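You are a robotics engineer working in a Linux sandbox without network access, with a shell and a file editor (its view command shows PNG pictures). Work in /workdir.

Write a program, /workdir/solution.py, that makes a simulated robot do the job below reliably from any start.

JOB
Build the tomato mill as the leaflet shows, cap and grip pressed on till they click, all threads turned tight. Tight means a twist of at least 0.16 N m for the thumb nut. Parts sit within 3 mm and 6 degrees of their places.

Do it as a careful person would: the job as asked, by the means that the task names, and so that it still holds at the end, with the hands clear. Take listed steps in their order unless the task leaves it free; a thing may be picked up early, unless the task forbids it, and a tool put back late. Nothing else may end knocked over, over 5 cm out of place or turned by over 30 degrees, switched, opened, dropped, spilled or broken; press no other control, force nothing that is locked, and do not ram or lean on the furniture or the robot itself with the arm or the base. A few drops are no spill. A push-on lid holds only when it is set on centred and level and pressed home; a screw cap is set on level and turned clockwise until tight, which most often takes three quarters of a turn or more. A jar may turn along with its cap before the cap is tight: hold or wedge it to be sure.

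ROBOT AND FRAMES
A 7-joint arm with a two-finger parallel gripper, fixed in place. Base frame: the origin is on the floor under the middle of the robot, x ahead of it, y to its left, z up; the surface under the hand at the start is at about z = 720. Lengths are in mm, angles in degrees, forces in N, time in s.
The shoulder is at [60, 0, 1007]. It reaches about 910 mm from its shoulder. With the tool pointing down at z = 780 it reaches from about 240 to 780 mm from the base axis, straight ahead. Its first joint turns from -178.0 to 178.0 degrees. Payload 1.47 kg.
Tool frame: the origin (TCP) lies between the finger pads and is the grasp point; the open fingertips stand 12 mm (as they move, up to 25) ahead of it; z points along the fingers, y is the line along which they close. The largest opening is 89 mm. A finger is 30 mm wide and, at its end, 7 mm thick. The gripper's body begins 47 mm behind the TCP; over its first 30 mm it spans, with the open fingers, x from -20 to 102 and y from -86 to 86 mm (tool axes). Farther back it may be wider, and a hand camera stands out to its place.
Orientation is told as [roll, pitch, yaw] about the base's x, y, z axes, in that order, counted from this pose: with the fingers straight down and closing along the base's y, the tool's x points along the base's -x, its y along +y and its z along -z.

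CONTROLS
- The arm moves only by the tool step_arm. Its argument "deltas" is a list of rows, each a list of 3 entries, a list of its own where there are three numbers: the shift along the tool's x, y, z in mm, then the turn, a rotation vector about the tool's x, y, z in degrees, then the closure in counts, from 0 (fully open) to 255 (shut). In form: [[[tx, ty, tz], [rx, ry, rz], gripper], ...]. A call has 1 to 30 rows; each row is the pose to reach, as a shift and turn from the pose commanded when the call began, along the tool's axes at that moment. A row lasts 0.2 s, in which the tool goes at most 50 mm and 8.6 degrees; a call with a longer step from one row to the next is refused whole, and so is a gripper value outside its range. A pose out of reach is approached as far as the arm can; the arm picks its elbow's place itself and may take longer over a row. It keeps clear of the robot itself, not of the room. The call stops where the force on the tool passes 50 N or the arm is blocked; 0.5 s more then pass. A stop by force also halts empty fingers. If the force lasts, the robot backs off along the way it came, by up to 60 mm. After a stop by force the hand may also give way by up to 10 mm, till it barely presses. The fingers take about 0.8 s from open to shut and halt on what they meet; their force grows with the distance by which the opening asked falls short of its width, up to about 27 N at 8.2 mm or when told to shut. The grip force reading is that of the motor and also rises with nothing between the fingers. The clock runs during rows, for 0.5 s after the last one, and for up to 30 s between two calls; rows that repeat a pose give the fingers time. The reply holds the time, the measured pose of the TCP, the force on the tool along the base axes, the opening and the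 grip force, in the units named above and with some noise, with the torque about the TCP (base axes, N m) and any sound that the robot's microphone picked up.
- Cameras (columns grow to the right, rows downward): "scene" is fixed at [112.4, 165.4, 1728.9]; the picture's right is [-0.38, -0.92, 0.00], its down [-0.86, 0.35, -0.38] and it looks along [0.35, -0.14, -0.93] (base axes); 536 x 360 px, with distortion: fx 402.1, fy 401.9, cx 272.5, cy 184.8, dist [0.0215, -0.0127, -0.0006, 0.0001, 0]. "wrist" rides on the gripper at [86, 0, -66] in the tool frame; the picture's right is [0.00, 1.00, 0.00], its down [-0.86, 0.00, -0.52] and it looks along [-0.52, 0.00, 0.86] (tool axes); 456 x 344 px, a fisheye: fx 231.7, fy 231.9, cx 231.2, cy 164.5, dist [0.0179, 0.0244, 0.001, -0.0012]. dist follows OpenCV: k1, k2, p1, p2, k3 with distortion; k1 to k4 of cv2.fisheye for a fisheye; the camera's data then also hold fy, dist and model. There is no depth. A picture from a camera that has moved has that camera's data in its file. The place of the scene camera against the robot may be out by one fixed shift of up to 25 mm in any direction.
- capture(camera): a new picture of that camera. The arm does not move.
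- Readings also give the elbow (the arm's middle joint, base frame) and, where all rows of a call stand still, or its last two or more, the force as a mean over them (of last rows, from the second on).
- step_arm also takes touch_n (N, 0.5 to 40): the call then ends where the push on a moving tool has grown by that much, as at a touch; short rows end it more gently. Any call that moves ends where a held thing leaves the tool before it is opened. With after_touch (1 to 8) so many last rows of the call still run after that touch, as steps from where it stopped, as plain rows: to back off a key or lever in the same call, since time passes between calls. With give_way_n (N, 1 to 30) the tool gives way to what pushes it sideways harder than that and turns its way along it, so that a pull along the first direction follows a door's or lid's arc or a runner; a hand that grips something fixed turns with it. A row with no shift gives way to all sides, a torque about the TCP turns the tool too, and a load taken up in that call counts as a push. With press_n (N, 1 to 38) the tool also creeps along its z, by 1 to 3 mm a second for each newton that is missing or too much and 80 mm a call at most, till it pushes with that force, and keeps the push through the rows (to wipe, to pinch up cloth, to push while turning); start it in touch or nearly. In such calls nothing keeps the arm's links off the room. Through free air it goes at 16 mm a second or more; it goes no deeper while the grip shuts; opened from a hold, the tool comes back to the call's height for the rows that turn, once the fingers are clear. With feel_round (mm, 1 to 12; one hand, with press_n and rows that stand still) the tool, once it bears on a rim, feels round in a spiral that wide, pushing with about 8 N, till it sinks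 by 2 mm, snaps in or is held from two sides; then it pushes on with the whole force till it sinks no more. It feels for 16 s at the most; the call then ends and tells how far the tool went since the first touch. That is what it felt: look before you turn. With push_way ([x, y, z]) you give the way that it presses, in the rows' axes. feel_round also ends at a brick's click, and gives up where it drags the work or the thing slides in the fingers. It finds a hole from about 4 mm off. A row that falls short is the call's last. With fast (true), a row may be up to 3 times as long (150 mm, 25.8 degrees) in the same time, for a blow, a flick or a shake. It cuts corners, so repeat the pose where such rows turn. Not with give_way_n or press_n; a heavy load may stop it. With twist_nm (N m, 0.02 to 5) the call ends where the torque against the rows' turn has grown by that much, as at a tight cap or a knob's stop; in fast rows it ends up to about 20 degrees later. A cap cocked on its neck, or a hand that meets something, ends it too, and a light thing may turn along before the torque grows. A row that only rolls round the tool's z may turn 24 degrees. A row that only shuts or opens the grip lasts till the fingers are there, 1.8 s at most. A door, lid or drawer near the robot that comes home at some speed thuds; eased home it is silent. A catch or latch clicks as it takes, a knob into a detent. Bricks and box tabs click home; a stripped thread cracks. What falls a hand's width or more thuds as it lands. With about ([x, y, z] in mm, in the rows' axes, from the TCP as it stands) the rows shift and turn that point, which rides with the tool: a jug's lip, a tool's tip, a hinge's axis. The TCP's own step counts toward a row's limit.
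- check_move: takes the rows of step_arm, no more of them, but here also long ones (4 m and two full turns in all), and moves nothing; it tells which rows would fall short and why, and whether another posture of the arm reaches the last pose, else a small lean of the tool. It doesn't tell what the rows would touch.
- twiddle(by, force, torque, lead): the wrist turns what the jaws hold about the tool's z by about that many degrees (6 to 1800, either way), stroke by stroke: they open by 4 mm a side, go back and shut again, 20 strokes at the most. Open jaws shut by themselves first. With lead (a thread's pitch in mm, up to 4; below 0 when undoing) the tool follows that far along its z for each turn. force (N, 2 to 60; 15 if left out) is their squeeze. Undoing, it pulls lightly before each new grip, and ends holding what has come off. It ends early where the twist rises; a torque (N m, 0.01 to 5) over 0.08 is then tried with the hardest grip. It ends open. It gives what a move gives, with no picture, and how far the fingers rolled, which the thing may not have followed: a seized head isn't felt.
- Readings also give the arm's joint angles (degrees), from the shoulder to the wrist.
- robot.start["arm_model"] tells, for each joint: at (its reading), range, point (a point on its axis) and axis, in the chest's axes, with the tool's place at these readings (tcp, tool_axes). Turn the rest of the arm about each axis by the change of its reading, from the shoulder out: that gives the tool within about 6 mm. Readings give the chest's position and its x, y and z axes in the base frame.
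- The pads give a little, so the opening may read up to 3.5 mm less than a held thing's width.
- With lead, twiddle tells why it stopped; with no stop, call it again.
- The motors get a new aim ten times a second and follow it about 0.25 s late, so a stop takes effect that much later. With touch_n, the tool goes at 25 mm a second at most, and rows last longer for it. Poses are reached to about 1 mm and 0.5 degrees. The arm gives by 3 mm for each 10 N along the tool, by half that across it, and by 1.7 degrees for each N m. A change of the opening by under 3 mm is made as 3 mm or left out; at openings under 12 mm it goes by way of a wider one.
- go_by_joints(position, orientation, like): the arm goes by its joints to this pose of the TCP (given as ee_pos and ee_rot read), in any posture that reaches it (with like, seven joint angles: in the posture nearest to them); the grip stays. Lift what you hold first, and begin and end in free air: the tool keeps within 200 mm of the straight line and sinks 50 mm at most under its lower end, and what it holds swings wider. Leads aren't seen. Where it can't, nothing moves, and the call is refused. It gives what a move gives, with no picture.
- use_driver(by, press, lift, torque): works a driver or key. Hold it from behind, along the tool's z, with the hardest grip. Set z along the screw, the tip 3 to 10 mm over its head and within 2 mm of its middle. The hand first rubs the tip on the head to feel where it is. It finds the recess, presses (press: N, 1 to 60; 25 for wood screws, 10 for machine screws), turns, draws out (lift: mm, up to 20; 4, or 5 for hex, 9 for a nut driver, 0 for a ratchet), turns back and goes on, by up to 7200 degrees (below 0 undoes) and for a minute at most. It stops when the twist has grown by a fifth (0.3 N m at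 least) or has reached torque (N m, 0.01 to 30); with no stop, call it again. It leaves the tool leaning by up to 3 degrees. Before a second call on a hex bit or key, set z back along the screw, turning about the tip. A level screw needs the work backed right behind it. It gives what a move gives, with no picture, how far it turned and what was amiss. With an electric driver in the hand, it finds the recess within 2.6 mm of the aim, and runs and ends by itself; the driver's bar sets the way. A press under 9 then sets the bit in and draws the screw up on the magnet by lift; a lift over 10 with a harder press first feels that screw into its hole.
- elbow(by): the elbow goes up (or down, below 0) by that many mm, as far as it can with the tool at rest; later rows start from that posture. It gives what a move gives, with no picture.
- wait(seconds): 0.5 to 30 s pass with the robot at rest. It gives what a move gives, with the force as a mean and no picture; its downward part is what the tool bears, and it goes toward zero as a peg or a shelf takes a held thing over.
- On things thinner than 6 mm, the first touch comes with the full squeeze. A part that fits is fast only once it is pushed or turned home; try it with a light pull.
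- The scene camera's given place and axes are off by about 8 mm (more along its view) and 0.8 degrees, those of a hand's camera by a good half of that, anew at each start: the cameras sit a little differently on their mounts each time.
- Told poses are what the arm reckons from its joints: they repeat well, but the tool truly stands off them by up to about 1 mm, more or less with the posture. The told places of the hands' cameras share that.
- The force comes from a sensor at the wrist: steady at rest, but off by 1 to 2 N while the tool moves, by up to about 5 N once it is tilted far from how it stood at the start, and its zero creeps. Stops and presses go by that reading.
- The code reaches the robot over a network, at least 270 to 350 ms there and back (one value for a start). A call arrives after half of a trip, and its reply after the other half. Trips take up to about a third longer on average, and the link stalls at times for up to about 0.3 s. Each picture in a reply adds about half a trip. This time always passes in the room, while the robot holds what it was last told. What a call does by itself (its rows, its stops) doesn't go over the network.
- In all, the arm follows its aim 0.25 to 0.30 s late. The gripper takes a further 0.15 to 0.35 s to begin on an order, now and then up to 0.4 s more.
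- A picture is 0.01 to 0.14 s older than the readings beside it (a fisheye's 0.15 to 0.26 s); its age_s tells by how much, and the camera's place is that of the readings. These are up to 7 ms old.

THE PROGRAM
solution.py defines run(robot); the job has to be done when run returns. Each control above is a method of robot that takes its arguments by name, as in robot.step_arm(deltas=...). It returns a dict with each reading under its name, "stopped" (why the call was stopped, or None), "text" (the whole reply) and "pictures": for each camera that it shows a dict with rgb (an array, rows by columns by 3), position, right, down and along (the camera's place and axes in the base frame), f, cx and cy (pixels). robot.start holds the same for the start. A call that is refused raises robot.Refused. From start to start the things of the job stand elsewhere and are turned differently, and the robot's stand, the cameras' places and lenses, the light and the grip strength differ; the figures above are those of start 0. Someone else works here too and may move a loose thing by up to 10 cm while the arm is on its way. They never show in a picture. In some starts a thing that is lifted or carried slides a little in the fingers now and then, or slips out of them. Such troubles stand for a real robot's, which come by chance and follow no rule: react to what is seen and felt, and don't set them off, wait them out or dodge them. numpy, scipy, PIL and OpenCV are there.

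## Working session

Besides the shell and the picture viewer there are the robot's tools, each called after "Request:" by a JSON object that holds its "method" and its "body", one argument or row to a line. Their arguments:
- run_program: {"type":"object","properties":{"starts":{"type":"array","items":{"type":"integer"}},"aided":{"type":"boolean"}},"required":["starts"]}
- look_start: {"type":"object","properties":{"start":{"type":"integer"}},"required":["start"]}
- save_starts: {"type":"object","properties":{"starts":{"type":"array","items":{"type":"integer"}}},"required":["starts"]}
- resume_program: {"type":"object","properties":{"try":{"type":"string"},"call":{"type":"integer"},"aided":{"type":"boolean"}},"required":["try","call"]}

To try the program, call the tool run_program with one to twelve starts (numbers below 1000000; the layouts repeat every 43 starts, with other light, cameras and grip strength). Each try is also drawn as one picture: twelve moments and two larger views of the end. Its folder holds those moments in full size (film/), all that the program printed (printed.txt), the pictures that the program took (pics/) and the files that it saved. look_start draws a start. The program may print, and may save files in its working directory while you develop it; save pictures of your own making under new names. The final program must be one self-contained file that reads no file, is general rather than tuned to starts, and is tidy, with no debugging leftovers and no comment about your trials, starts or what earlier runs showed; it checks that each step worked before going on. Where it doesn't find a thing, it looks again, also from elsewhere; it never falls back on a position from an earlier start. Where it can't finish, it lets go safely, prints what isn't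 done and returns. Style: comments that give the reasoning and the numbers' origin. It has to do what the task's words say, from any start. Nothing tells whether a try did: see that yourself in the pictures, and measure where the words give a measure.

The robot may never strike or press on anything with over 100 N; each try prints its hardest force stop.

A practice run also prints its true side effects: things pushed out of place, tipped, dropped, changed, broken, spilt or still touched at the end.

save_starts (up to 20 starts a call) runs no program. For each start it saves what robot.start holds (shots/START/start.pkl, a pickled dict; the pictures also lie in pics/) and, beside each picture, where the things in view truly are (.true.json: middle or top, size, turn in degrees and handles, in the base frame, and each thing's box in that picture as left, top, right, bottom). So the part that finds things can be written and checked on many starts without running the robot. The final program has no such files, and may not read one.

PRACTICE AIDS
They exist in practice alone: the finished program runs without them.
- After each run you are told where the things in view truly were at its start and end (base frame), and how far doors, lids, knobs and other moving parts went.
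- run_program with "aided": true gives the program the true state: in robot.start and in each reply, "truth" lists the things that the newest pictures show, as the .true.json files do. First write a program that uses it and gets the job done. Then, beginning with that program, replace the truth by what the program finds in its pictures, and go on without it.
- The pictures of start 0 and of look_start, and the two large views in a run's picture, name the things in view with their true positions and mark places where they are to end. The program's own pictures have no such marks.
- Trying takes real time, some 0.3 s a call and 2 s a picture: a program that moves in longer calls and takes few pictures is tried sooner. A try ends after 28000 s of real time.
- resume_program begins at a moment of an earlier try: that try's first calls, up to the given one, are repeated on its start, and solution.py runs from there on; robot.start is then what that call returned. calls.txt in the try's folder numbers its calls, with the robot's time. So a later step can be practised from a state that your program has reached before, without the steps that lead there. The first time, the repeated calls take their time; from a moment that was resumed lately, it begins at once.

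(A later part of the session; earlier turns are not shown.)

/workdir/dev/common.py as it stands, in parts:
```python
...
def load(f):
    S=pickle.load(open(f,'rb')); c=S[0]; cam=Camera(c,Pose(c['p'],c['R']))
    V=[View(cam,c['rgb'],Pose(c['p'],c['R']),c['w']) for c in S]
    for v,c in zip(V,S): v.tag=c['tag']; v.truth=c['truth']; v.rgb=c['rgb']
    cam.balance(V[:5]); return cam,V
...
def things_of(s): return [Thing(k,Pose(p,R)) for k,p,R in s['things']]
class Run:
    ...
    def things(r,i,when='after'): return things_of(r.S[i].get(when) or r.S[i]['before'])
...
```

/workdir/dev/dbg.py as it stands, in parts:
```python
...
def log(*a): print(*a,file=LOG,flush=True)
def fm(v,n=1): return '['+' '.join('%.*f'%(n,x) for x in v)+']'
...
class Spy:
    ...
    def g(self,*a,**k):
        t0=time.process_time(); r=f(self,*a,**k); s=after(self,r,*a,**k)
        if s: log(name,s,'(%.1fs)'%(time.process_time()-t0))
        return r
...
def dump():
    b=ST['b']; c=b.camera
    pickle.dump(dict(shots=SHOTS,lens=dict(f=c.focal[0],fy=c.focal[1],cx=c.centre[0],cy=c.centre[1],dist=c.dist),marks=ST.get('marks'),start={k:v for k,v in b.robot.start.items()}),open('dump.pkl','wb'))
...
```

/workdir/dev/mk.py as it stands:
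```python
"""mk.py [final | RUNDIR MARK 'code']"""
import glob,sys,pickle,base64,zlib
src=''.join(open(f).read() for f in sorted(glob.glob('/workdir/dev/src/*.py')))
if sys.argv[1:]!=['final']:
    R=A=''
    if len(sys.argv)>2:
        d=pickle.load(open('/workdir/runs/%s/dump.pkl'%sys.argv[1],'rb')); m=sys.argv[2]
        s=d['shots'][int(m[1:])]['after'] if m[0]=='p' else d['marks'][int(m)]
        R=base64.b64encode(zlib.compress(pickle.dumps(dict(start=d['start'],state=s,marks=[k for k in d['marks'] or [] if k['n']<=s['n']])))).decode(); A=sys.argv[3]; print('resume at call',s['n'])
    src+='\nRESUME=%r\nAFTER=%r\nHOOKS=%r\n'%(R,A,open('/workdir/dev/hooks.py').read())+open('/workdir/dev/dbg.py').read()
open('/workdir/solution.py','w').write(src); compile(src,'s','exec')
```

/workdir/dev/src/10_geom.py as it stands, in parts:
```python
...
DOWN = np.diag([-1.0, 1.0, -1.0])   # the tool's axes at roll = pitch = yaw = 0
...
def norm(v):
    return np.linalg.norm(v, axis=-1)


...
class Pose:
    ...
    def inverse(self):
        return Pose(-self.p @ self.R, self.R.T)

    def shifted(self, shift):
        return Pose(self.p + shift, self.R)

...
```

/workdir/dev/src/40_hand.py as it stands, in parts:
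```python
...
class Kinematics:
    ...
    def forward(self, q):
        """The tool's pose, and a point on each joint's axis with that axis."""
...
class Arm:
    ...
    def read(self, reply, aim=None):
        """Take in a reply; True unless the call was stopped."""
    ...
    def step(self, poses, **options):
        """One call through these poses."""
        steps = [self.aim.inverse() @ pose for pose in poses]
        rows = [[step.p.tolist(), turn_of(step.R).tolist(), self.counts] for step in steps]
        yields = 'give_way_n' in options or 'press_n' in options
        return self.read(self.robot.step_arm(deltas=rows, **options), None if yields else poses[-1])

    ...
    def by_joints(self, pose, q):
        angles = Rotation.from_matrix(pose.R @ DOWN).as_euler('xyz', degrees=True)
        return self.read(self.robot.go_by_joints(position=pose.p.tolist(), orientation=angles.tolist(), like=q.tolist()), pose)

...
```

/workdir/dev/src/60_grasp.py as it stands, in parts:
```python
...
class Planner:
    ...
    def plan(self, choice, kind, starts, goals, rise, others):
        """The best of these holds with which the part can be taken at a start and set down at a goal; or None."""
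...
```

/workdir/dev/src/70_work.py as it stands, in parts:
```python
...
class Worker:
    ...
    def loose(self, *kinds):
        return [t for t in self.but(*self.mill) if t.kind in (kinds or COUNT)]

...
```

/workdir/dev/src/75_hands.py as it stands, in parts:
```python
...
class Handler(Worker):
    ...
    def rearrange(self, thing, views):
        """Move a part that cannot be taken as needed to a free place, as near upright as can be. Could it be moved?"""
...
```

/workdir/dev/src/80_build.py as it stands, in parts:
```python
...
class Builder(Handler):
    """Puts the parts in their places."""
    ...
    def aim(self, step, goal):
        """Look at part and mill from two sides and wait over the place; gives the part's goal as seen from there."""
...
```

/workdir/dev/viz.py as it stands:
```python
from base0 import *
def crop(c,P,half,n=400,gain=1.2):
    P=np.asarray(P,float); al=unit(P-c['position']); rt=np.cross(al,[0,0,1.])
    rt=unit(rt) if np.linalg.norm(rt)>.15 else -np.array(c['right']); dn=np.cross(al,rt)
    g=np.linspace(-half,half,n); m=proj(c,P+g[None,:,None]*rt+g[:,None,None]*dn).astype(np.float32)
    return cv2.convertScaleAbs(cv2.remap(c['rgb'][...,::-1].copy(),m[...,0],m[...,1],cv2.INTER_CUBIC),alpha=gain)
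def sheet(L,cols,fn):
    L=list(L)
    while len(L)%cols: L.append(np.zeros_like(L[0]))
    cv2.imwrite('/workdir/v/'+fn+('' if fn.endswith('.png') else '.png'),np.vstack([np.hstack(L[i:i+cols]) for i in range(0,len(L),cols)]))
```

```bash
cd /workdir/dev; export OMP_NUM_THREADS=1; cat > r1.py <<'E'
from common import *
class Stop(Exception): pass
for name,kind,pos in (('021_start5','cap',(299.3,-143.6,795.3)),('021_start36','crank',(351.8,84.6,789.1)),('021_start39','nut',(460.9,263.4,801.5))):
    r=Run(name); i=len(r.S)-1
    class Fake: start=r.d['start']
    b=Builder(Fake); st=r.S[i]['before']; b.things=things_of(st); b.mill=[b.things[k] for k in st['mill']]; b.stand=b.mill[0]
    c=r.S[i]; t=min(b.loose(kind),key=lambda t:norm(t.middle-c['p']))
    def take(thing,views,plan):
        b.held=thing; b.in_hand=plan.hold.tool.inverse(); b.things.remove(thing); b.arm.aim=b.arm.pose=plan.pick.shifted(Z*45); b.arm.q=b.kinematics.inverse(b.arm.aim); b.arm.width=plan.hold.width; print(name,'pick',b.arm.aim.p.round(),b.arm.q.round())
    def line(g,*a,**k): b.arm.aim=b.arm.pose=g; b.arm.q=b.kinematics.inverse(g); print('  line',g.p.round(),b.arm.q.round()); return True
    def bj(g,q): b.arm.aim=b.arm.pose=g; b.arm.q=q; print('  joints',g.p.round(),q.round(),Rotation.from_matrix(g.R@DOWN).as_euler('xyz',degrees=True).round()); return True
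    def sih(): raise Stop
    b.take=take; b.arm.line=line; b.arm.by_joints=bj; b.see_in_hand=sih
    try: b.rearrange(t,[])
    except Stop: pass
E
python r1.py; grep -m2 -B3 REFUSED ../runs/021_start22/log.txt | cut -c1-120
```

```text
021_start5 pick [ 300. -144.  795.] [ -33.  -15.    0.  165.    8.   31. -119.]
  line [ 300. -144.  840.] [ -33.  -24.    0.  163.    6.   43. -118.]
  joints [ 357. -253.  778.] [-59.   6.  14. 164. -12. -13. -71.] [  23.    7. -141.]
  joints [ 403. -256.  840.] [-84.  35.  27. 164. -30. -69. -24.] [  0.  65. 160.]
  line [ 403. -256.  786.] [-84.  51.  26. 159. -30. -74. -34.]
021_start36 pick [352.  85. 789.] [ 14. -10.   0. 163.  13.  26. 150.]
  line [352.  85. 800.] [ 14. -13.   0. 163.  12.  29. 151.]
  joints [496. 120. 793.] [  9.  10.   6. 152.  -0.  -6.  73.] [-24.   6. 121.]
  joints [573. 200. 800.] [  4.  32.  12. 142. -12. -42.  -6.] [   0.   50. -150.]
  line [573. 200. 783.] [  5.  35.  11. 141. -12. -44.  -7.]
021_start39 pick [461. 263. 801.] [  26.   14.    3.  134.   42.   28. -138.]
  line [ 461.  263. 1000.] [  24.   -7.    2.  123.   24.   56. -118.]
  joints [390. 433. 983.] [ 64.  -4. -13. 131.  36.  23. -88.] [ 22.  29. -65.]
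  joints [272. 509. 976.] [105.  -1. -28. 140.  48. -11. -58.] [ 19.  46. -88.]
  joints [ 152.  495. 1000.] [145.   2. -43. 148.  59. -44. -28.] [   0.   65. -120.]
  line [155. 509. 785.] [125.  52. -29. 143.  31. -60.  28.]
  #431 picture 122
  #432 1414s go_b  p [402.6 -32.5 997.7] F [-1.2 -0.5 0.2] T [0.05 -0.16 0.05] w 88.3  
  #433 picture 123
  REFUSED go_by_joints it found no way there; nothing moved
--
  #471 picture 140
  #472 1500s go_b  p [402.7 -32.5 997.2] F [-1.0 -0.1 -0.3] T [0.02 -0.15 0.02] w 88.3  
  #473 picture 141
  REFUSED go_by_joints it found no way there; nothing moved
```

```bash
cd /workdir/dev; cat > ex2.txt <<'E'
arm=b.arm; K=b.kinematics; q0=arm.q.copy(); p0=arm.pose; log('q',fm(q0))
def tr_(name,q,like=True):
    pose=K.forward(np.array(q,float))[0]
    try:
        if like: arm.by_joints(pose,np.array(q,float))
        else: arm.read(b.robot.go_by_joints(position=pose.p.tolist(),orientation=Rotation.from_matrix(pose.R@DOWN).as_euler('xyz',degrees=True).tolist()))
        log(name,'OK',fm(q,0),'got',fm(arm.q,0))
        try: arm.by_joints(p0,q0)
        except b.robot.Refused as e: log('  back refused'); arm.line(p0); log('  q',fm(arm.q,0))
    except b.robot.Refused as e: log(name,'no',fm(q,0))
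mid=np.array([9,10,6,152,0,-6,73.]); end=np.array([4,32,12,142,-12,-42,-6.])
for s in (1,.9,.8,.7,.5,.25): tr_(s,q0+(mid-q0)*s)
tr_('end',end); tr_('mid nolike',mid,False)
for d in (-15,-8,8,15): tr_('q6%+d'%d,mid+np.array([0,-5,0,0,0,d,0]))
tr_('high',mid+np.array([0,-20,0,0,0,0,0])); tr_('q4',mid+np.array([0,0,0,-20,0,0,0]))
E
python - <<'E'
import pickle
d=pickle.load(open('../runs/021_start36/dump.pkl','rb')); print(len(d['shots']),d['shots'][-1]['n'])
E
python mk.py 021_start36 p101 "$(cat ex2.txt)"; sed -i 's/^arm=b.arm; K=/b.arm.counts=255; arm=b.arm; K=/' ex2.txt; python mk.py 021_start36 p101 "$(cat ex2.txt)"
```

```text
102 363
resume at call 363
resume at call 363
```

Request:
{"method": "resume_program", "body": {
  "try": "021_start36",
  "call": 368
}}

```text
start 36: the program ran to its end; ended at 1258 s after 20 calls; force stops 0; side effects: tm crank is still touched; picture: runs/022_start36/film.png
truly, at the start (base frame, mm): mill stand middle [376.0, 320.0, 808.0], turned -136.0 degrees; catch bowl middle [336.0, 529.0, 752.0], turned 35.0 degrees; red hopper middle [90.0, 443.0, 762.0], turned 5.0 degrees; sieve disc middle [217.0, 727.0, 739.0], turned -138.0 degrees; mill paddle middle [591.0, 45.0, 792.0], turned -35.0 degrees; press weight middle [548.0, 172.0, 738.0], turned 127.0 degrees; orange sleeve middle [526.0, 290.0, 740.0], turned -50.0 degrees; orange sleeve middle [651.0, 181.0, 740.0], turned -141.0 degrees; bridge bar middle [511.0, -35.0, 732.0], turned 130.0 degrees; flanged bush middle [479.0, 233.0, 740.0], turned -43.0 degrees; mill crank middle [353.0, 86.0, 729.0], turned -57.0 degrees; thumb nut middle [713.0, 158.0, 737.0], turned -167.0 degrees; thumb nut middle [690.0, 231.0, 737.0], turned -170.0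 degrees; red cap middle [448.0, 132.0, 738.0], turned -67.0 degrees; wooden grip middle [380.0, 208.0, 731.0], turned 134.0 degrees; mill parts board middle [562.0, 152.0, 733.0], turned -45.0 degrees
truly, at the end (base frame, mm): mill stand middle [376.0, 320.0, 808.0], turned -136.0 degrees; catch bowl middle [375.0, 320.0, 757.0], turned -14.0 degrees; red hopper middle [376.0, 320.0, 820.0], turned -136.0 degrees; sieve disc middle [376.0, 319.0, 802.0], turned -122.0 degrees; mill paddle middle [376.0, 319.0, 856.0], turned -135.0 degrees; press weight middle [376.0, 318.0, 836.0], turned -163.0 degrees; orange sleeve middle [310.0, 256.0, 863.0], turned 20.0 degrees; bridge bar middle [376.0, 319.0, 878.0], turned -136.0 degrees; flanged bush middle [377.0, 319.0, 884.0], turned 2.0 degrees; mill crank middle [352.0, 86.0, 785.0], turned -57.0 degrees; thumb nut middle [310.0, 256.0, 890.0], turned 60.0 degrees; thumb nut middle [443.0, 383.0, 890.0], turned 56.0 degrees; red cap middle [448.0, 132.0, 738.0], turned -67.0 degrees; wooden grip middle [380.0, 208.0, 731.0], turned 134.0 degrees; mill parts board middle [562.0, 152.0, 733.0], turned -45.0 degrees
```

```bash
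cd /workdir; grep -v '^  #\|REFUSED' runs/022_start36/log.txt | cut -c1-150
```

```text
q [11.1 -12.8 3.3 163.0 13.1 29.1 150.4]
1 no [9 10 6 152 0 -6 73]
0.9 no [9 8 6 153 1 -2 81]
0.8 no [9 5 5 154 3 1 88]
0.7 OK [10 3 5 155 4 5 96] got [8 3 6 155 3 5 97]
0.5 OK [10 -1 5 158 7 12 112] got [14 -1 1 158 6 12 112]
0.25 OK [11 -7 4 160 10 20 131] got [12 -7 3 160 10 20 131]
end no [4 32 12 142 -12 -42 -6]
mid nolike OK [9 10 6 152 0 -6 73] got [5 10 4 151 -27 -5 96]
q6-15 no [9 5 6 152 0 -21 73]
q6-8 no [9 5 6 152 0 -14 73]
q6+8 no [9 5 6 152 0 2 73]
q6+15 OK [9 5 6 152 0 9 73] got [5 5 10 152 -2 9 74]
high no [9 -10 6 152 0 -6 73]
q4 no [9 10 6 132 0 -6 73]
```

```bash
cd /workdir/dev; cat > ex2.txt <<'E'
b.arm.counts=255; arm=b.arm; K=b.kinematics; q0=arm.q.copy(); p0=arm.pose; log('q',fm(q0))
end=np.array([4,32,12,142,-12,-42,-6.])
def rows(q):
    way=np.linspace(arm.q,q,int(np.abs(q-arm.q).max()/3)+2)[1:]
    for k in range(0,len(way),15): arm.step([K.forward(w)[0] for w in way[k:k+15]]); log('rows',fm(way[k:k+15][-1],0),'got',fm(arm.q,0))
def tr_(name,q):
    pose=K.forward(np.array(q,float))[0]
    try: arm.by_joints(pose,np.array(q,float)); log(name,'OK',fm(q,0),'got',fm(arm.q,0))
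    except b.robot.Refused as e: log(name,'no',fm(q,0))
rows(end)
tr_('same',arm.q); tr_('end',end); tr_('up',end+[0,-10,0,0,0,0,0]); tr_('q6',end+[0,-15,0,0,0,20,0]); tr_('q5',end+[0,-15,0,0,-30,20,30]); tr_('q5+',end+[0,-15,0,0,40,20,-30]); tr_('back',q0+[0,-10,0,0,0,0,0])
for q5 in (15,30,50,-30):
    tr_('q5',np.array([9,0,6,152,q5,-25,73.])); tr_('back',q0+[0,-10,0,0,0,0,0])
E
python mk.py 021_start36 p101 "$(cat ex2.txt)"
```

```text
resume at call 363
```

Request:
{"method": "resume_program", "body": {
  "try": "021_start36",
  "call": 368
}}

```text
start 36: the program ran to its end; ended at 1261 s after 20 calls; force stops 0; side effects: tm crank is still touched; picture: runs/023_start36/film.png
truly, at the start (base frame, mm): mill stand middle [376.0, 320.0, 808.0], turned -136.0 degrees; catch bowl middle [336.0, 529.0, 752.0], turned 35.0 degrees; red hopper middle [90.0, 443.0, 762.0], turned 5.0 degrees; sieve disc middle [217.0, 727.0, 739.0], turned -138.0 degrees; mill paddle middle [591.0, 45.0, 792.0], turned -35.0 degrees; press weight middle [548.0, 172.0, 738.0], turned 127.0 degrees; orange sleeve middle [526.0, 290.0, 740.0], turned -50.0 degrees; orange sleeve middle [651.0, 181.0, 740.0], turned -141.0 degrees; bridge bar middle [511.0, -35.0, 732.0], turned 130.0 degrees; flanged bush middle [479.0, 233.0, 740.0], turned -43.0 degrees; mill crank middle [353.0, 86.0, 729.0], turned -57.0 degrees; thumb nut middle [713.0, 158.0, 737.0], turned -167.0 degrees; thumb nut middle [690.0, 231.0, 737.0], turned -170.0 degrees; red cap middle [448.0, 132.0, 738.0], turned -67.0 degrees; wooden grip middle [380.0, 208.0, 731.0], turned 134.0 degrees; mill parts board middle [562.0, 152.0, 733.0], turned -45.0 degrees
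truly, at the end (base frame, mm): mill stand middle [376.0, 320.0, 808.0], turned -136.0 degrees; catch bowl middle [375.0, 320.0, 757.0], turned -14.0 degrees; red hopper middle [376.0, 320.0, 820.0], turned -136.0 degrees; sieve disc middle [376.0, 319.0, 802.0], turned -122.0 degrees; mill paddle middle [376.0, 319.0, 856.0], turned -135.0 degrees; press weight middle [376.0, 318.0, 836.0], turned -163.0 degrees; bridge bar middle [376.0, 319.0, 878.0], turned -136.0 degrees; flanged bush middle [377.0, 319.0, 884.0], turned 2.0 degrees; mill crank middle [607.0, 81.0, 832.0], turned 109.0 degrees; thumb nut middle [310.0, 256.0, 890.0], turned 60.0 degrees; thumb nut middle [443.0, 383.0, 890.0], turned 56.0 degrees; wooden grip middle [380.0, 208.0, 731.0], turned 134.0 degrees; mill parts board middle [562.0, 152.0, 733.0], turned -45.0 degrees; mill leaflet middle [753.0, 410.0, 853.0], turned -46.0 degrees
```

```bash
cd /workdir; grep -v '^  #\|REFUSED' runs/023_start36/log.txt | cut -c1-150; grep 'step' runs/023_start36/log.txt | cut -c1-200
```

```text
q [11.1 -12.8 3.3 163.0 13.1 29.1 150.4]
rows [9 -0 6 157 6 9 106] got [14 0 1 157 7 9 106]
rows [7 13 8 151 -1 -11 62] got [8 13 7 151 -3 -12 63]
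rows [5 25 11 145 -8 -31 18] got [16 25 -2 144 -17 -32 28]
rows [4 32 12 142 -12 -42 -6] got [21 32 -8 141 -21 -44 9]
same OK [21 32 -8 141 -21 -44 9] got [21 32 -8 141 -21 -44 9]
end OK [4 32 12 142 -12 -42 -6] got [4 32 11 142 -12 -42 -5]
up OK [4 22 12 142 -12 -42 -6] got [5 22 11 142 -12 -42 -6]
q6 OK [4 17 12 142 -12 -22 -6] got [5 17 11 142 -13 -22 -5]
q5 OK [4 17 12 142 -42 -22 24] got [3 17 13 142 -40 -22 22]
q5+ OK [4 17 12 142 28 -22 -36] got [6 17 10 142 28 -22 -35]
back no [11 -23 3 163 13 29 150]
q5 no [9 0 6 152 15 -25 73]
back no [11 -23 3 163 13 29 150]
q5 no [9 0 6 152 30 -25 73]
back no [11 -23 3 163 13 29 150]
q5 no [9 0 6 152 50 -25 73]
back no [11 -23 3 163 13 29 150]
q5 no [9 0 6 152 -30 -25 73]
back no [11 -23 3 163 13 29 150]
  #365 1238s step15  p [439.5 97.3 794.6] F [-1.5 -0.8 -0.9] T [0.14 -0.21 0.01] w 78.4  
  #366 1241s step15  p [508.8 131.9 792.2] F [-1.5 -1.6 -0.8] T [0.21 -0.19 0.07] w 78.4  
  #367 1245s step15  p [556.1 178.0 794.5] F [-1.7 -1.3 -0.8] T [0.18 -0.20 0.04] w 78.4  
  #368 1248s step8  p [570.5 202.2 798.2] F [-1.9 -1.0 -0.7] T [0.13 -0.19 -0.01] w 78.4  
```

```bash
cd /workdir/dev; wc -l src/*.py; cat src/40_hand.py
```

```text
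  110 src/10_geom.py
  149 src/20_solids.py
   73 src/30_parts.py
  157 src/40_hand.py
  355 src/50_view.py
  186 src/60_grasp.py
  218 src/70_work.py
  151 src/75_hands.py
  347 src/80_build.py
 1746 total
# ---------------------------------------------------------------- hand and arm

WIDEST = 88.8   # opening at 0 counts; it falls about evenly to nothing at 255


def tip_reach(width):
    """How far the fingertips stand ahead of the TCP: they swing on links of 55 mm."""
    return np.sqrt(55.0 ** 2 - (width / 2 - 8.9) ** 2) - 30.3


def pads(width):
    tip = tip_reach(width)
    return [Box((-15, 15), (s * width / 2, s * (width / 2 + 7)), (tip - 38, tip)) for s in (-1, 1)]


@functools.cache
def hand_shape(width):
    """Pads, fingers, knuckles, outer links and housing, in the tool frame."""
    tip, half, boxes = tip_reach(width), width / 2, pads(width)
    link = tip - 62 - 0.22 * width
    for s in (-1, 1):
        boxes += [Box((-9, 9), (s * (half + 7), s * (half + 13)), (tip - 45, tip - 10)),
                  Box((-16, 16), (s * (half + 2), s * (half + 22)), (tip - 58, tip - 39)),
                  Box((-16, 16), (s * min(half + 2, 18), s * (half + 22)), (-50, min(tip - 52, -46))),
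                  Box((-8, 8), (s * (half + 20), s * (half + 34)), (link - 15, (tip - 48 + link) / 2)),
                  Box((-8, 8), (s * (half + 30), s * (54 + 0.4 * width)), (link - 22, link + 3))]
    return Shape(boxes + [Box((-23, 23), (-54, 54), (-75, -47)), Box((-30, 30), (-54, 54), (-115, -75)),
                          Box((-40, 40), (-54, 54), (-290, -115))])


@functools.cache
def hand_points(width):
    """Points over the hand and its camera, dense enough that an 8 mm rod cannot hide between them."""
    camera = [Box((70, 110), (-13, 13), (-98, -60)), Box((30, 80), (-6, 6), (-130, -90))]
    points = []
    for box in hand_shape(width).solids + camera:
        step = 5.0 if box.half.max() < 25 else 7.5 if box.half.max() < 60 else 12.0
        grid = np.stack(np.meshgrid(*[np.linspace(-1, 1, int(np.ceil(2 * h / step)) + 1) for h in box.half]), -1)
        grid = grid.reshape(-1, 3)
        points.append(box.middle + box.half * grid[np.abs(grid).max(1) > 0.999])
    return np.vstack(points)


class Kinematics:
    """Forward and inverse kinematics from the arm model that the robot gives."""

    def __init__(self, start):
        model = start['arm_model']
        chest = Pose(start['chest position'], np.array(start['chest axes']).T)
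        self.at, self.range = np.array(model['at']), np.array(model['range'])
        self.points, self.axes = chest(model['point']), unit(np.array(model['axis']) @ chest.R.T)
        self.tool = chest @ Pose(model['tcp'], Rotation.from_matrix(np.array(model['tool_axes']).T).as_matrix())
        self.shoulder = self.points[1]

    def forward(self, q):
        """The tool's pose, and a point on each joint's axis with that axis."""
        R, p, points, axes = np.eye(3), np.zeros(3), [], []
        for point, axis, angle in zip(self.points, self.axes, q - self.at):
            points.append(R @ point + p)
            axes.append(R @ axis)
            R = R @ turn(axis * angle)
            p = points[-1] - R @ point
        return Pose(p, R) @ self.tool, np.array(points), np.array(axes)

    def inverse(self, pose, seed=None):
        """Joint angles with the elbow up and in the arm's plane, well inside the limits; or None."""
        if norm(pose(-247 * Z) - self.shoulder) > 725:    # 247 mm back to the wrist; 649 + 76 mm of arm
            return None
        azimuth = heading(pose(-200 * Z) - self.shoulder)
        if seed is None:
            out = np.degrees(np.arctan2(pose.axis @ turn(Z * azimuth)[:, 0], -pose.axis[2]))
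            yaw = Pose(R=pose.R @ DOWN).yaw
            seed = [azimuth, 15, 0, 110, 0, 55 - out, 180 - (yaw - azimuth) % 360]
        q = np.array(seed, float)
        ease = np.array([1, 1, 0.3, 1, 0.7, 1, 1])      # the third joint is to move least
        for _ in range(40):
            tool, points, axes = self.forward(q)
            error = np.r_[pose.p - tool.p, 200 * cv2.Rodrigues(pose.R @ tool.R.T)[0].ravel()]
            if norm(error) < 0.1:
                q[6] = wrap(q[6]) if abs(q[6]) > 180 else q[6]
                inside = (q > self.range[:, 0] + 8).all() and (q < self.range[:, 1] - 8).all()
                return q if inside and 22 < q[3] < 166 and abs(q[2]) < 45 and abs(q[4]) < 115 else None
            J = np.hstack([np.cross(axes, tool.p - points), 200 * axes]).T * ease
            move = np.degrees(ease * (J.T @ np.linalg.solve(J @ J.T + 25 * np.eye(6), error)))
            q += move * min(1, 25 / np.abs(move).max())
        return None

    def clear(self, q, things, gap=70.0):
        """Are forearm and wrist, which are about 60 mm thick round their middle line, clear of everything?"""
        points = self.forward(q)[1]
        points = np.vstack([np.linspace(points[3], points[4], 8), points[6:]])
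        return points[:, 2].min() - TABLE >= gap and all(t.distance(points, gap) >= gap for t in things)


class Arm:
    """The robot's controls in base-frame poses, with its latest readings."""

    def __init__(self, robot):
        self.robot, self.counts = robot, 0
        self.sounds = ''    # what has been heard since this was last emptied
        self.kinematics = Kinematics(robot.start)
        self.read(robot.start)

    def read(self, reply, aim=None):
        """Take in a reply; True unless the call was stopped."""
        self.stopped = reply.get('stopped')
        self.sounds += ' '.join(line for line in reply['text'].splitlines() if line.startswith('heard'))
        self.pose = Pose(reply['ee_pos'], Rotation.from_euler('xyz', reply['ee_rot'], degrees=True).as_matrix() @ DOWN)
        self.q, self.width = np.array(reply['joint angles']), reply['grip_width']
        # Rows count from the pose last commanded, about which the tool scatters by up to 1 mm.
        # Where that pose is not known, as after a stop, the measured one stands in for it.
        known = aim and not self.stopped and norm(aim.p - self.pose.p) < 1.8 and twist(aim, self.pose) < 1
        self.aim = aim if known else self.pose
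        return not self.stopped

    def hears(self, *sounds):
        """Has one of these been heard? It counts only once."""
        heard = any(sound in self.sounds for sound in sounds)
        for sound in sounds:
            self.sounds = self.sounds.replace(sound, '')
        return heard

    def step(self, poses, **options):
        """One call through these poses."""
        steps = [self.aim.inverse() @ pose for pose in poses]
        rows = [[step.p.tolist(), turn_of(step.R).tolist(), self.counts] for step in steps]
        yields = 'give_way_n' in options or 'press_n' in options
        return self.read(self.robot.step_arm(deltas=rows, **options), None if yields else poses[-1])

    def line(self, goal, stride=40.0, **options):
        """Straight to the goal, at most `stride` mm a row."""
        rows = int(max(norm(goal.p - self.aim.p) / stride, twist(self.aim, goal) / 7.5)) + 1
        poses = [between(self.aim, goal, share) for share in np.linspace(0, 1, rows + 1)[1:]]
        return all(self.step(poses[k:k + 30], **options) for k in range(0, rows, 30))

    def sink(self, seat, up):
        """Slowly down along this line to 3 mm past the seat, giving way sideways, till something pushes back with 6 N."""
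        while (left := (self.aim.p - seat.p) @ up + 3) > 1.5:
            if not self.line(self.aim.shifted(-up * min(left, 47)), 1.6, touch_n=6, give_way_n=1.5) or left < 47:
                break

    def press(self, force, rows, up, **options):
        """Push down along this line with this force."""
        return self.step([self.aim] * rows, press_n=force, push_way=(-up @ self.aim.R).tolist(), **options)

    def by_joints(self, pose, q):
        angles = Rotation.from_matrix(pose.R @ DOWN).as_euler('xyz', degrees=True)
        return self.read(self.robot.go_by_joints(position=pose.p.tolist(), orientation=angles.tolist(), like=q.tolist()), pose)

    def jaws(self, width):
        self.counts = int(round(255 * np.clip(1 - width / WIDEST, 0, 1)))
        self.step([self.aim])

    def wait(self, seconds):
        self.read(self.robot.wait(seconds=seconds), self.aim)
```

```bash
cd /workdir/dev; cat src/70_work.py
```

```text
# ---------------------------------------------------------------- moving and looking

class Worker:
    """The arm and its camera, with what they know of the table."""

    def __init__(self, robot):
        self.robot, self.arm = robot, Arm(robot)
        self.camera = Camera(robot.start['pictures']['wrist'], self.arm.pose)
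        self.kinematics = self.arm.kinematics
        self.planner = Planner(self.kinematics)
        self.things, self.mill = [], []     # all that is known to stand on the table; those of it that are built in
        self.held = self.in_hand = None     # the part between the fingers; its pose in the tool frame
        self.span = 0.0                     # the opening read when the fingers closed on it
        self.area = self.kinematics.shoulder + turn(Z * 30) @ (400 * X), 800    # all that the arm can reach

    def but(self, *things):
        return [t for t in self.things if t not in things]

    def loose(self, *kinds):
        return [t for t in self.but(*self.mill) if t.kind in (kinds or COUNT)]

    def check(self, went):
        if not went:
            raise Trouble(f'a move was stopped ({self.arm.stopped})')

    def clear(self, tool, q, margin):
        """Are the hand, what it holds and the forearm clear of everything?"""
        if self.held:
            points, gap = (tool @ self.in_hand)(self.held.shape.skin(5)), margin + 2
            if points[:, 2].min() - TABLE < gap or any(t.distance(points, gap) < gap for t in self.things):
                return False
        return room(tool, self.arm.width, self.things) >= margin and self.kinematics.clear(q, self.things)

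    def straight(self, a, b, q):
        """Is the straight way from a to b within reach and clear? q are joints near it."""
        for share in np.linspace(0, 1, int(max(norm(b.p - a.p) / 12, twist(a, b) / 6)) + 2)[1:]:
            tool = between(a, b, share)
            q = self.kinematics.inverse(tool, q)
            if q is None or not self.clear(tool, q, -1.0):
                return False
        return True

    def raised(self, tool, height):
        """The pose lifted to this height, and drawn in or out as far as reach demands; and its joints."""
        tool = tool.shifted(Z * max(height - tool.p[2], 0))
        for _ in range(25):
            if (q := self.kinematics.inverse(tool)) is not None:
                return tool, q
            out = (tool.p - self.kinematics.shoulder) * [1, 1, 0]
            tool = tool.shifted(unit(out) * (-15 if norm(out) > 450 else 15))
        return tool, None

    def unwind(self):
        """The many strokes on a nut let the elbow wander far off to the side: put it right, high over the work."""
        usual = self.kinematics.inverse(self.arm.aim)
        if usual is not None and np.abs(usual - self.arm.q)[:5].max() > 40:
            tool, q = self.raised(self.arm.aim, 1070)
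            self.check(q is not None and self.arm.line(tool) and self.arm.by_joints(tool, q))

    def go(self, goal):
        """Through free air to the goal: up as far as needed, over by the joints, and down."""
        arm = self.arm
        self.unwind()
        for height in (0, 800, 840, 880, 920, 960, 1000, 1040, 1080, 1120):
            (a, first), (b, last) = self.raised(arm.aim, height), self.raised(goal, height)
            if first is None or last is None:
                continue
            way = np.linspace(first, last, int(np.abs(last - first) @ [1, 1, 1, 1, 0.5, 0.5, 0.25] / 2) + 2)
            if (all(self.clear(self.kinematics.forward(q)[0], q, 7.0) for q in way)
                    and self.straight(arm.aim, a, first) and self.straight(b, goal, last)):
                break
        else:
            raise Trouble('no clear way')
        if norm(a.p - arm.aim.p) > 1:
            self.check(arm.line(a))
        # Pieces of up to 60 degrees keep the joints' own way close to the one that was checked.
        pieces = int(np.abs((last - arm.q) * [1, 1, 1, 1, 1, 1, 0.4]).max() / 60) + 1
        for q in np.linspace(arm.q, last, pieces + 1)[1:-1]:
            self.check(arm.by_joints(self.kinematics.forward(q)[0], q))
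        self.check(arm.by_joints(b, last))
        if norm(goal.p - b.p) > 1:
            self.check(arm.line(goal))
        if norm(goal.p - arm.pose.p) > 4:
            raise Trouble('the arm fell short')

    def look(self):
        view = View(self.camera, self.robot.capture(camera='wrist')['pictures']['wrist']['rgb'], self.arm.pose, self.arm.width)
        if self.held:
            view.load = [Thing(self.held.kind, view.tool @ self.in_hand)]
        return view

    def look_from(self, tools):
        """A picture from each of these poses, beginning at the nearer end."""
        turns = [np.abs(self.kinematics.inverse(tool) - self.arm.q).max() for tool in (tools[0], tools[-1])]
        views = []
        for tool in tools[::-1] if turns[1] < turns[0] else tools:
            self.go(tool)
            views.append(self.look())
        return views

    def look_at(self, thing, count=2):
        distance = 55 + 0.7 * thing.shape.radius
        return self.look_from(self.planner.viewpoints(self.camera, thing, distance, self.but(thing), count))

    def sweep(self, radius, height):
        """Five looks down on the table from an arc round the shoulder; the hand leans out of the picture."""
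        tools = []
        for azimuth in np.linspace(-40, 100, 5):
            outward = turn(Z * azimuth)
            tool = Pose(R=outward @ turn(-Y * 33) @ turn(Z * 180) @ DOWN)
            eye = self.kinematics.shoulder * [1, 1, 0] + outward[:, 0] * radius + Z * height
            tool, q = self.raised(tool.shifted(eye - tool(self.camera.mount.p)), 0)
            if q is not None and self.clear(tool, q, 10):
                tools.append(tool)
        return self.look_from(tools) if tools else []

    def survey(self):
        """Find the stand, calibrate the camera on it, and find everything else."""
        self.check(self.arm.line(self.arm.pose.shifted(Z * max(1060 - self.arm.pose.p[2], 0))))
        mount = self.camera.mount
        for arc in ARCS[:1] * 2 + ARCS[2:]:
            views = self.sweep(*arc)
            self.camera.balance(views)
            for stand, _ in identify('stand', views, [], *self.area)[:1]:
                self.things = [stand]
                close = self.look_at(stand, 3)
                fit([[stand]], close + nearest(views, stand, 2), [], FLAT, (20, 14, 10, 7, 5, 3, 2, 1.5, 1.5), calibrate=True)
                if min(agreement(stand, [view], []) for view in close) > SURE:
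                    self.stand, self.mill = stand, [stand]
                    self.see_furniture(views + close)
                    return self.take_stock(views + close)
                self.camera.mount = mount
        raise Trouble('the stand is not to be found')

    def see_furniture(self, views):
        """The two boards, and the leaflet, which stands behind the work and faces the one who does it."""
        for _ in range(2):
            self.things += [board for board, _ in identify('board', views, self.things, *self.area)[:1]]
        board = self.things[-1].pose
        ahead = board.R[:, 1] * np.sign(board.R[:, 1] @ self.stand.middle)
        middle, facing = np.mean([t.middle for t in self.things], axis=0), round(heading(ahead)) - 90
        for leaflet, _ in identify('leaflet', views, self.things, middle + 400 * ahead, 350, range(facing - 12, facing + 13, 4))[:1]:
            leaflet.pose = leaflet.pose.shifted(-12 * ahead)     # to spare, as it is seen only from afar
            self.things.append(leaflet)

    def take_stock(self, views, mirages=()):
        """Forget loose parts that these pictures do not bear out, and add those that are missing."""
        for thing in self.loose():
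            if agreement(thing, nearest(views, thing, 2), self.things) < 0.1:
                self.things.remove(thing)
        for kind, count in COUNT.items():
            for _ in range(count - sum(t.kind == kind for t in self.things + [self.held] if t)):
                found = [thing for thing, score in identify(kind, views, self.things, *self.area) if score > 0.15
                         and not any(m.kind == kind and norm(m.middle - thing.middle) < 15 for m in mirages)]
                self.things += found[:1]

    def find(self, kind):
        """A loose part of this kind, seen from close by just now, with those pictures."""
        mirages = []
        for arc in [None] + ARCS + ARCS[:1]:
            if arc:
                self.take_stock(self.sweep(*arc), mirages)
            for thing in sorted(self.loose(kind), key=lambda t: t.pose.tilt):
                if views := self.locate(thing):
                    return thing, views
                self.things.remove(thing)
                mirages.append(thing)
        raise Trouble(f'the {kind} is not to be found')

    def locate(self, thing):
        """Two close looks tell how a loose part lies; None if it is not there, nor moved to a place nearby."""
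        for _ in range(3):
            views, others = self.look_at(thing), self.but(thing)
            best, score = settle(thing, views, others, 3)
            if score > SURE and min(agreement(best, [view], others) for view in views) > SURE / 2:
                thing.pose = best.pose
                self.rest(thing, views)
                self.see_neighbours(thing, views)
                return views
            found = identify(thing.kind, views[-1:], others, thing.middle, 130)
            if not found or found[0][1] < SURE:
                return None
            thing.pose = found[0][0].pose
        return None

    def see_neighbours(self, thing, views):
        """The fingers have to get in between the part and those next to it."""
        for other in self.loose():
            if other is not thing and other.distance(thing.pose(thing.shape.skin(8))) < 45:
                best, score = settle(other, views, self.but(other), 2)
                if score > SURE:
                    other.pose = best.pose
                    self.rest(other, views)

    def rest(self, thing, views):
        """Put right what edges tell badly: which end is which, and whether the part stands quite upright."""
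        others = self.but(thing)
        if thing.pose.axis[2] < 0 if thing.kind in REVERSIBLE else thing.kind in ('cap', 'grip') and wrong_end(thing, views):
            thing.turn_over()
            fit([[thing]], views, others, FREE, (3, 2, 1.5))
        before, score = thing.pose, agreement(thing, views, others)
        if before.tilt < (20 if thing.kind == 'crank' else 6):
            thing.pose = before.turned(swing(before.axis, Z), thing.middle)
            fit([[thing]], views, others, (5, 5, 5, 0.01, 0.01, 5), (3, 2, 1.5))
            if agreement(thing, views, others) < score - 0.06:
                thing.pose = before

    def resting(self, thing):
        """The thing's pose with its height taken from what it lies on, which is surer than pictures."""
        afloat = float_height(thing, self.things)
        return thing.pose.shifted(-Z * afloat * (abs(afloat) < 5))


# Radius and height of the camera's arcs: over the work, over the far side, and over the near side.
ARCS = [(470, 1150), (640, 1100), (300, 1100)]
SURE = 0.3      # from close by a real part agrees by 0.4 to 0.85, something like it by 0.25 at most
```

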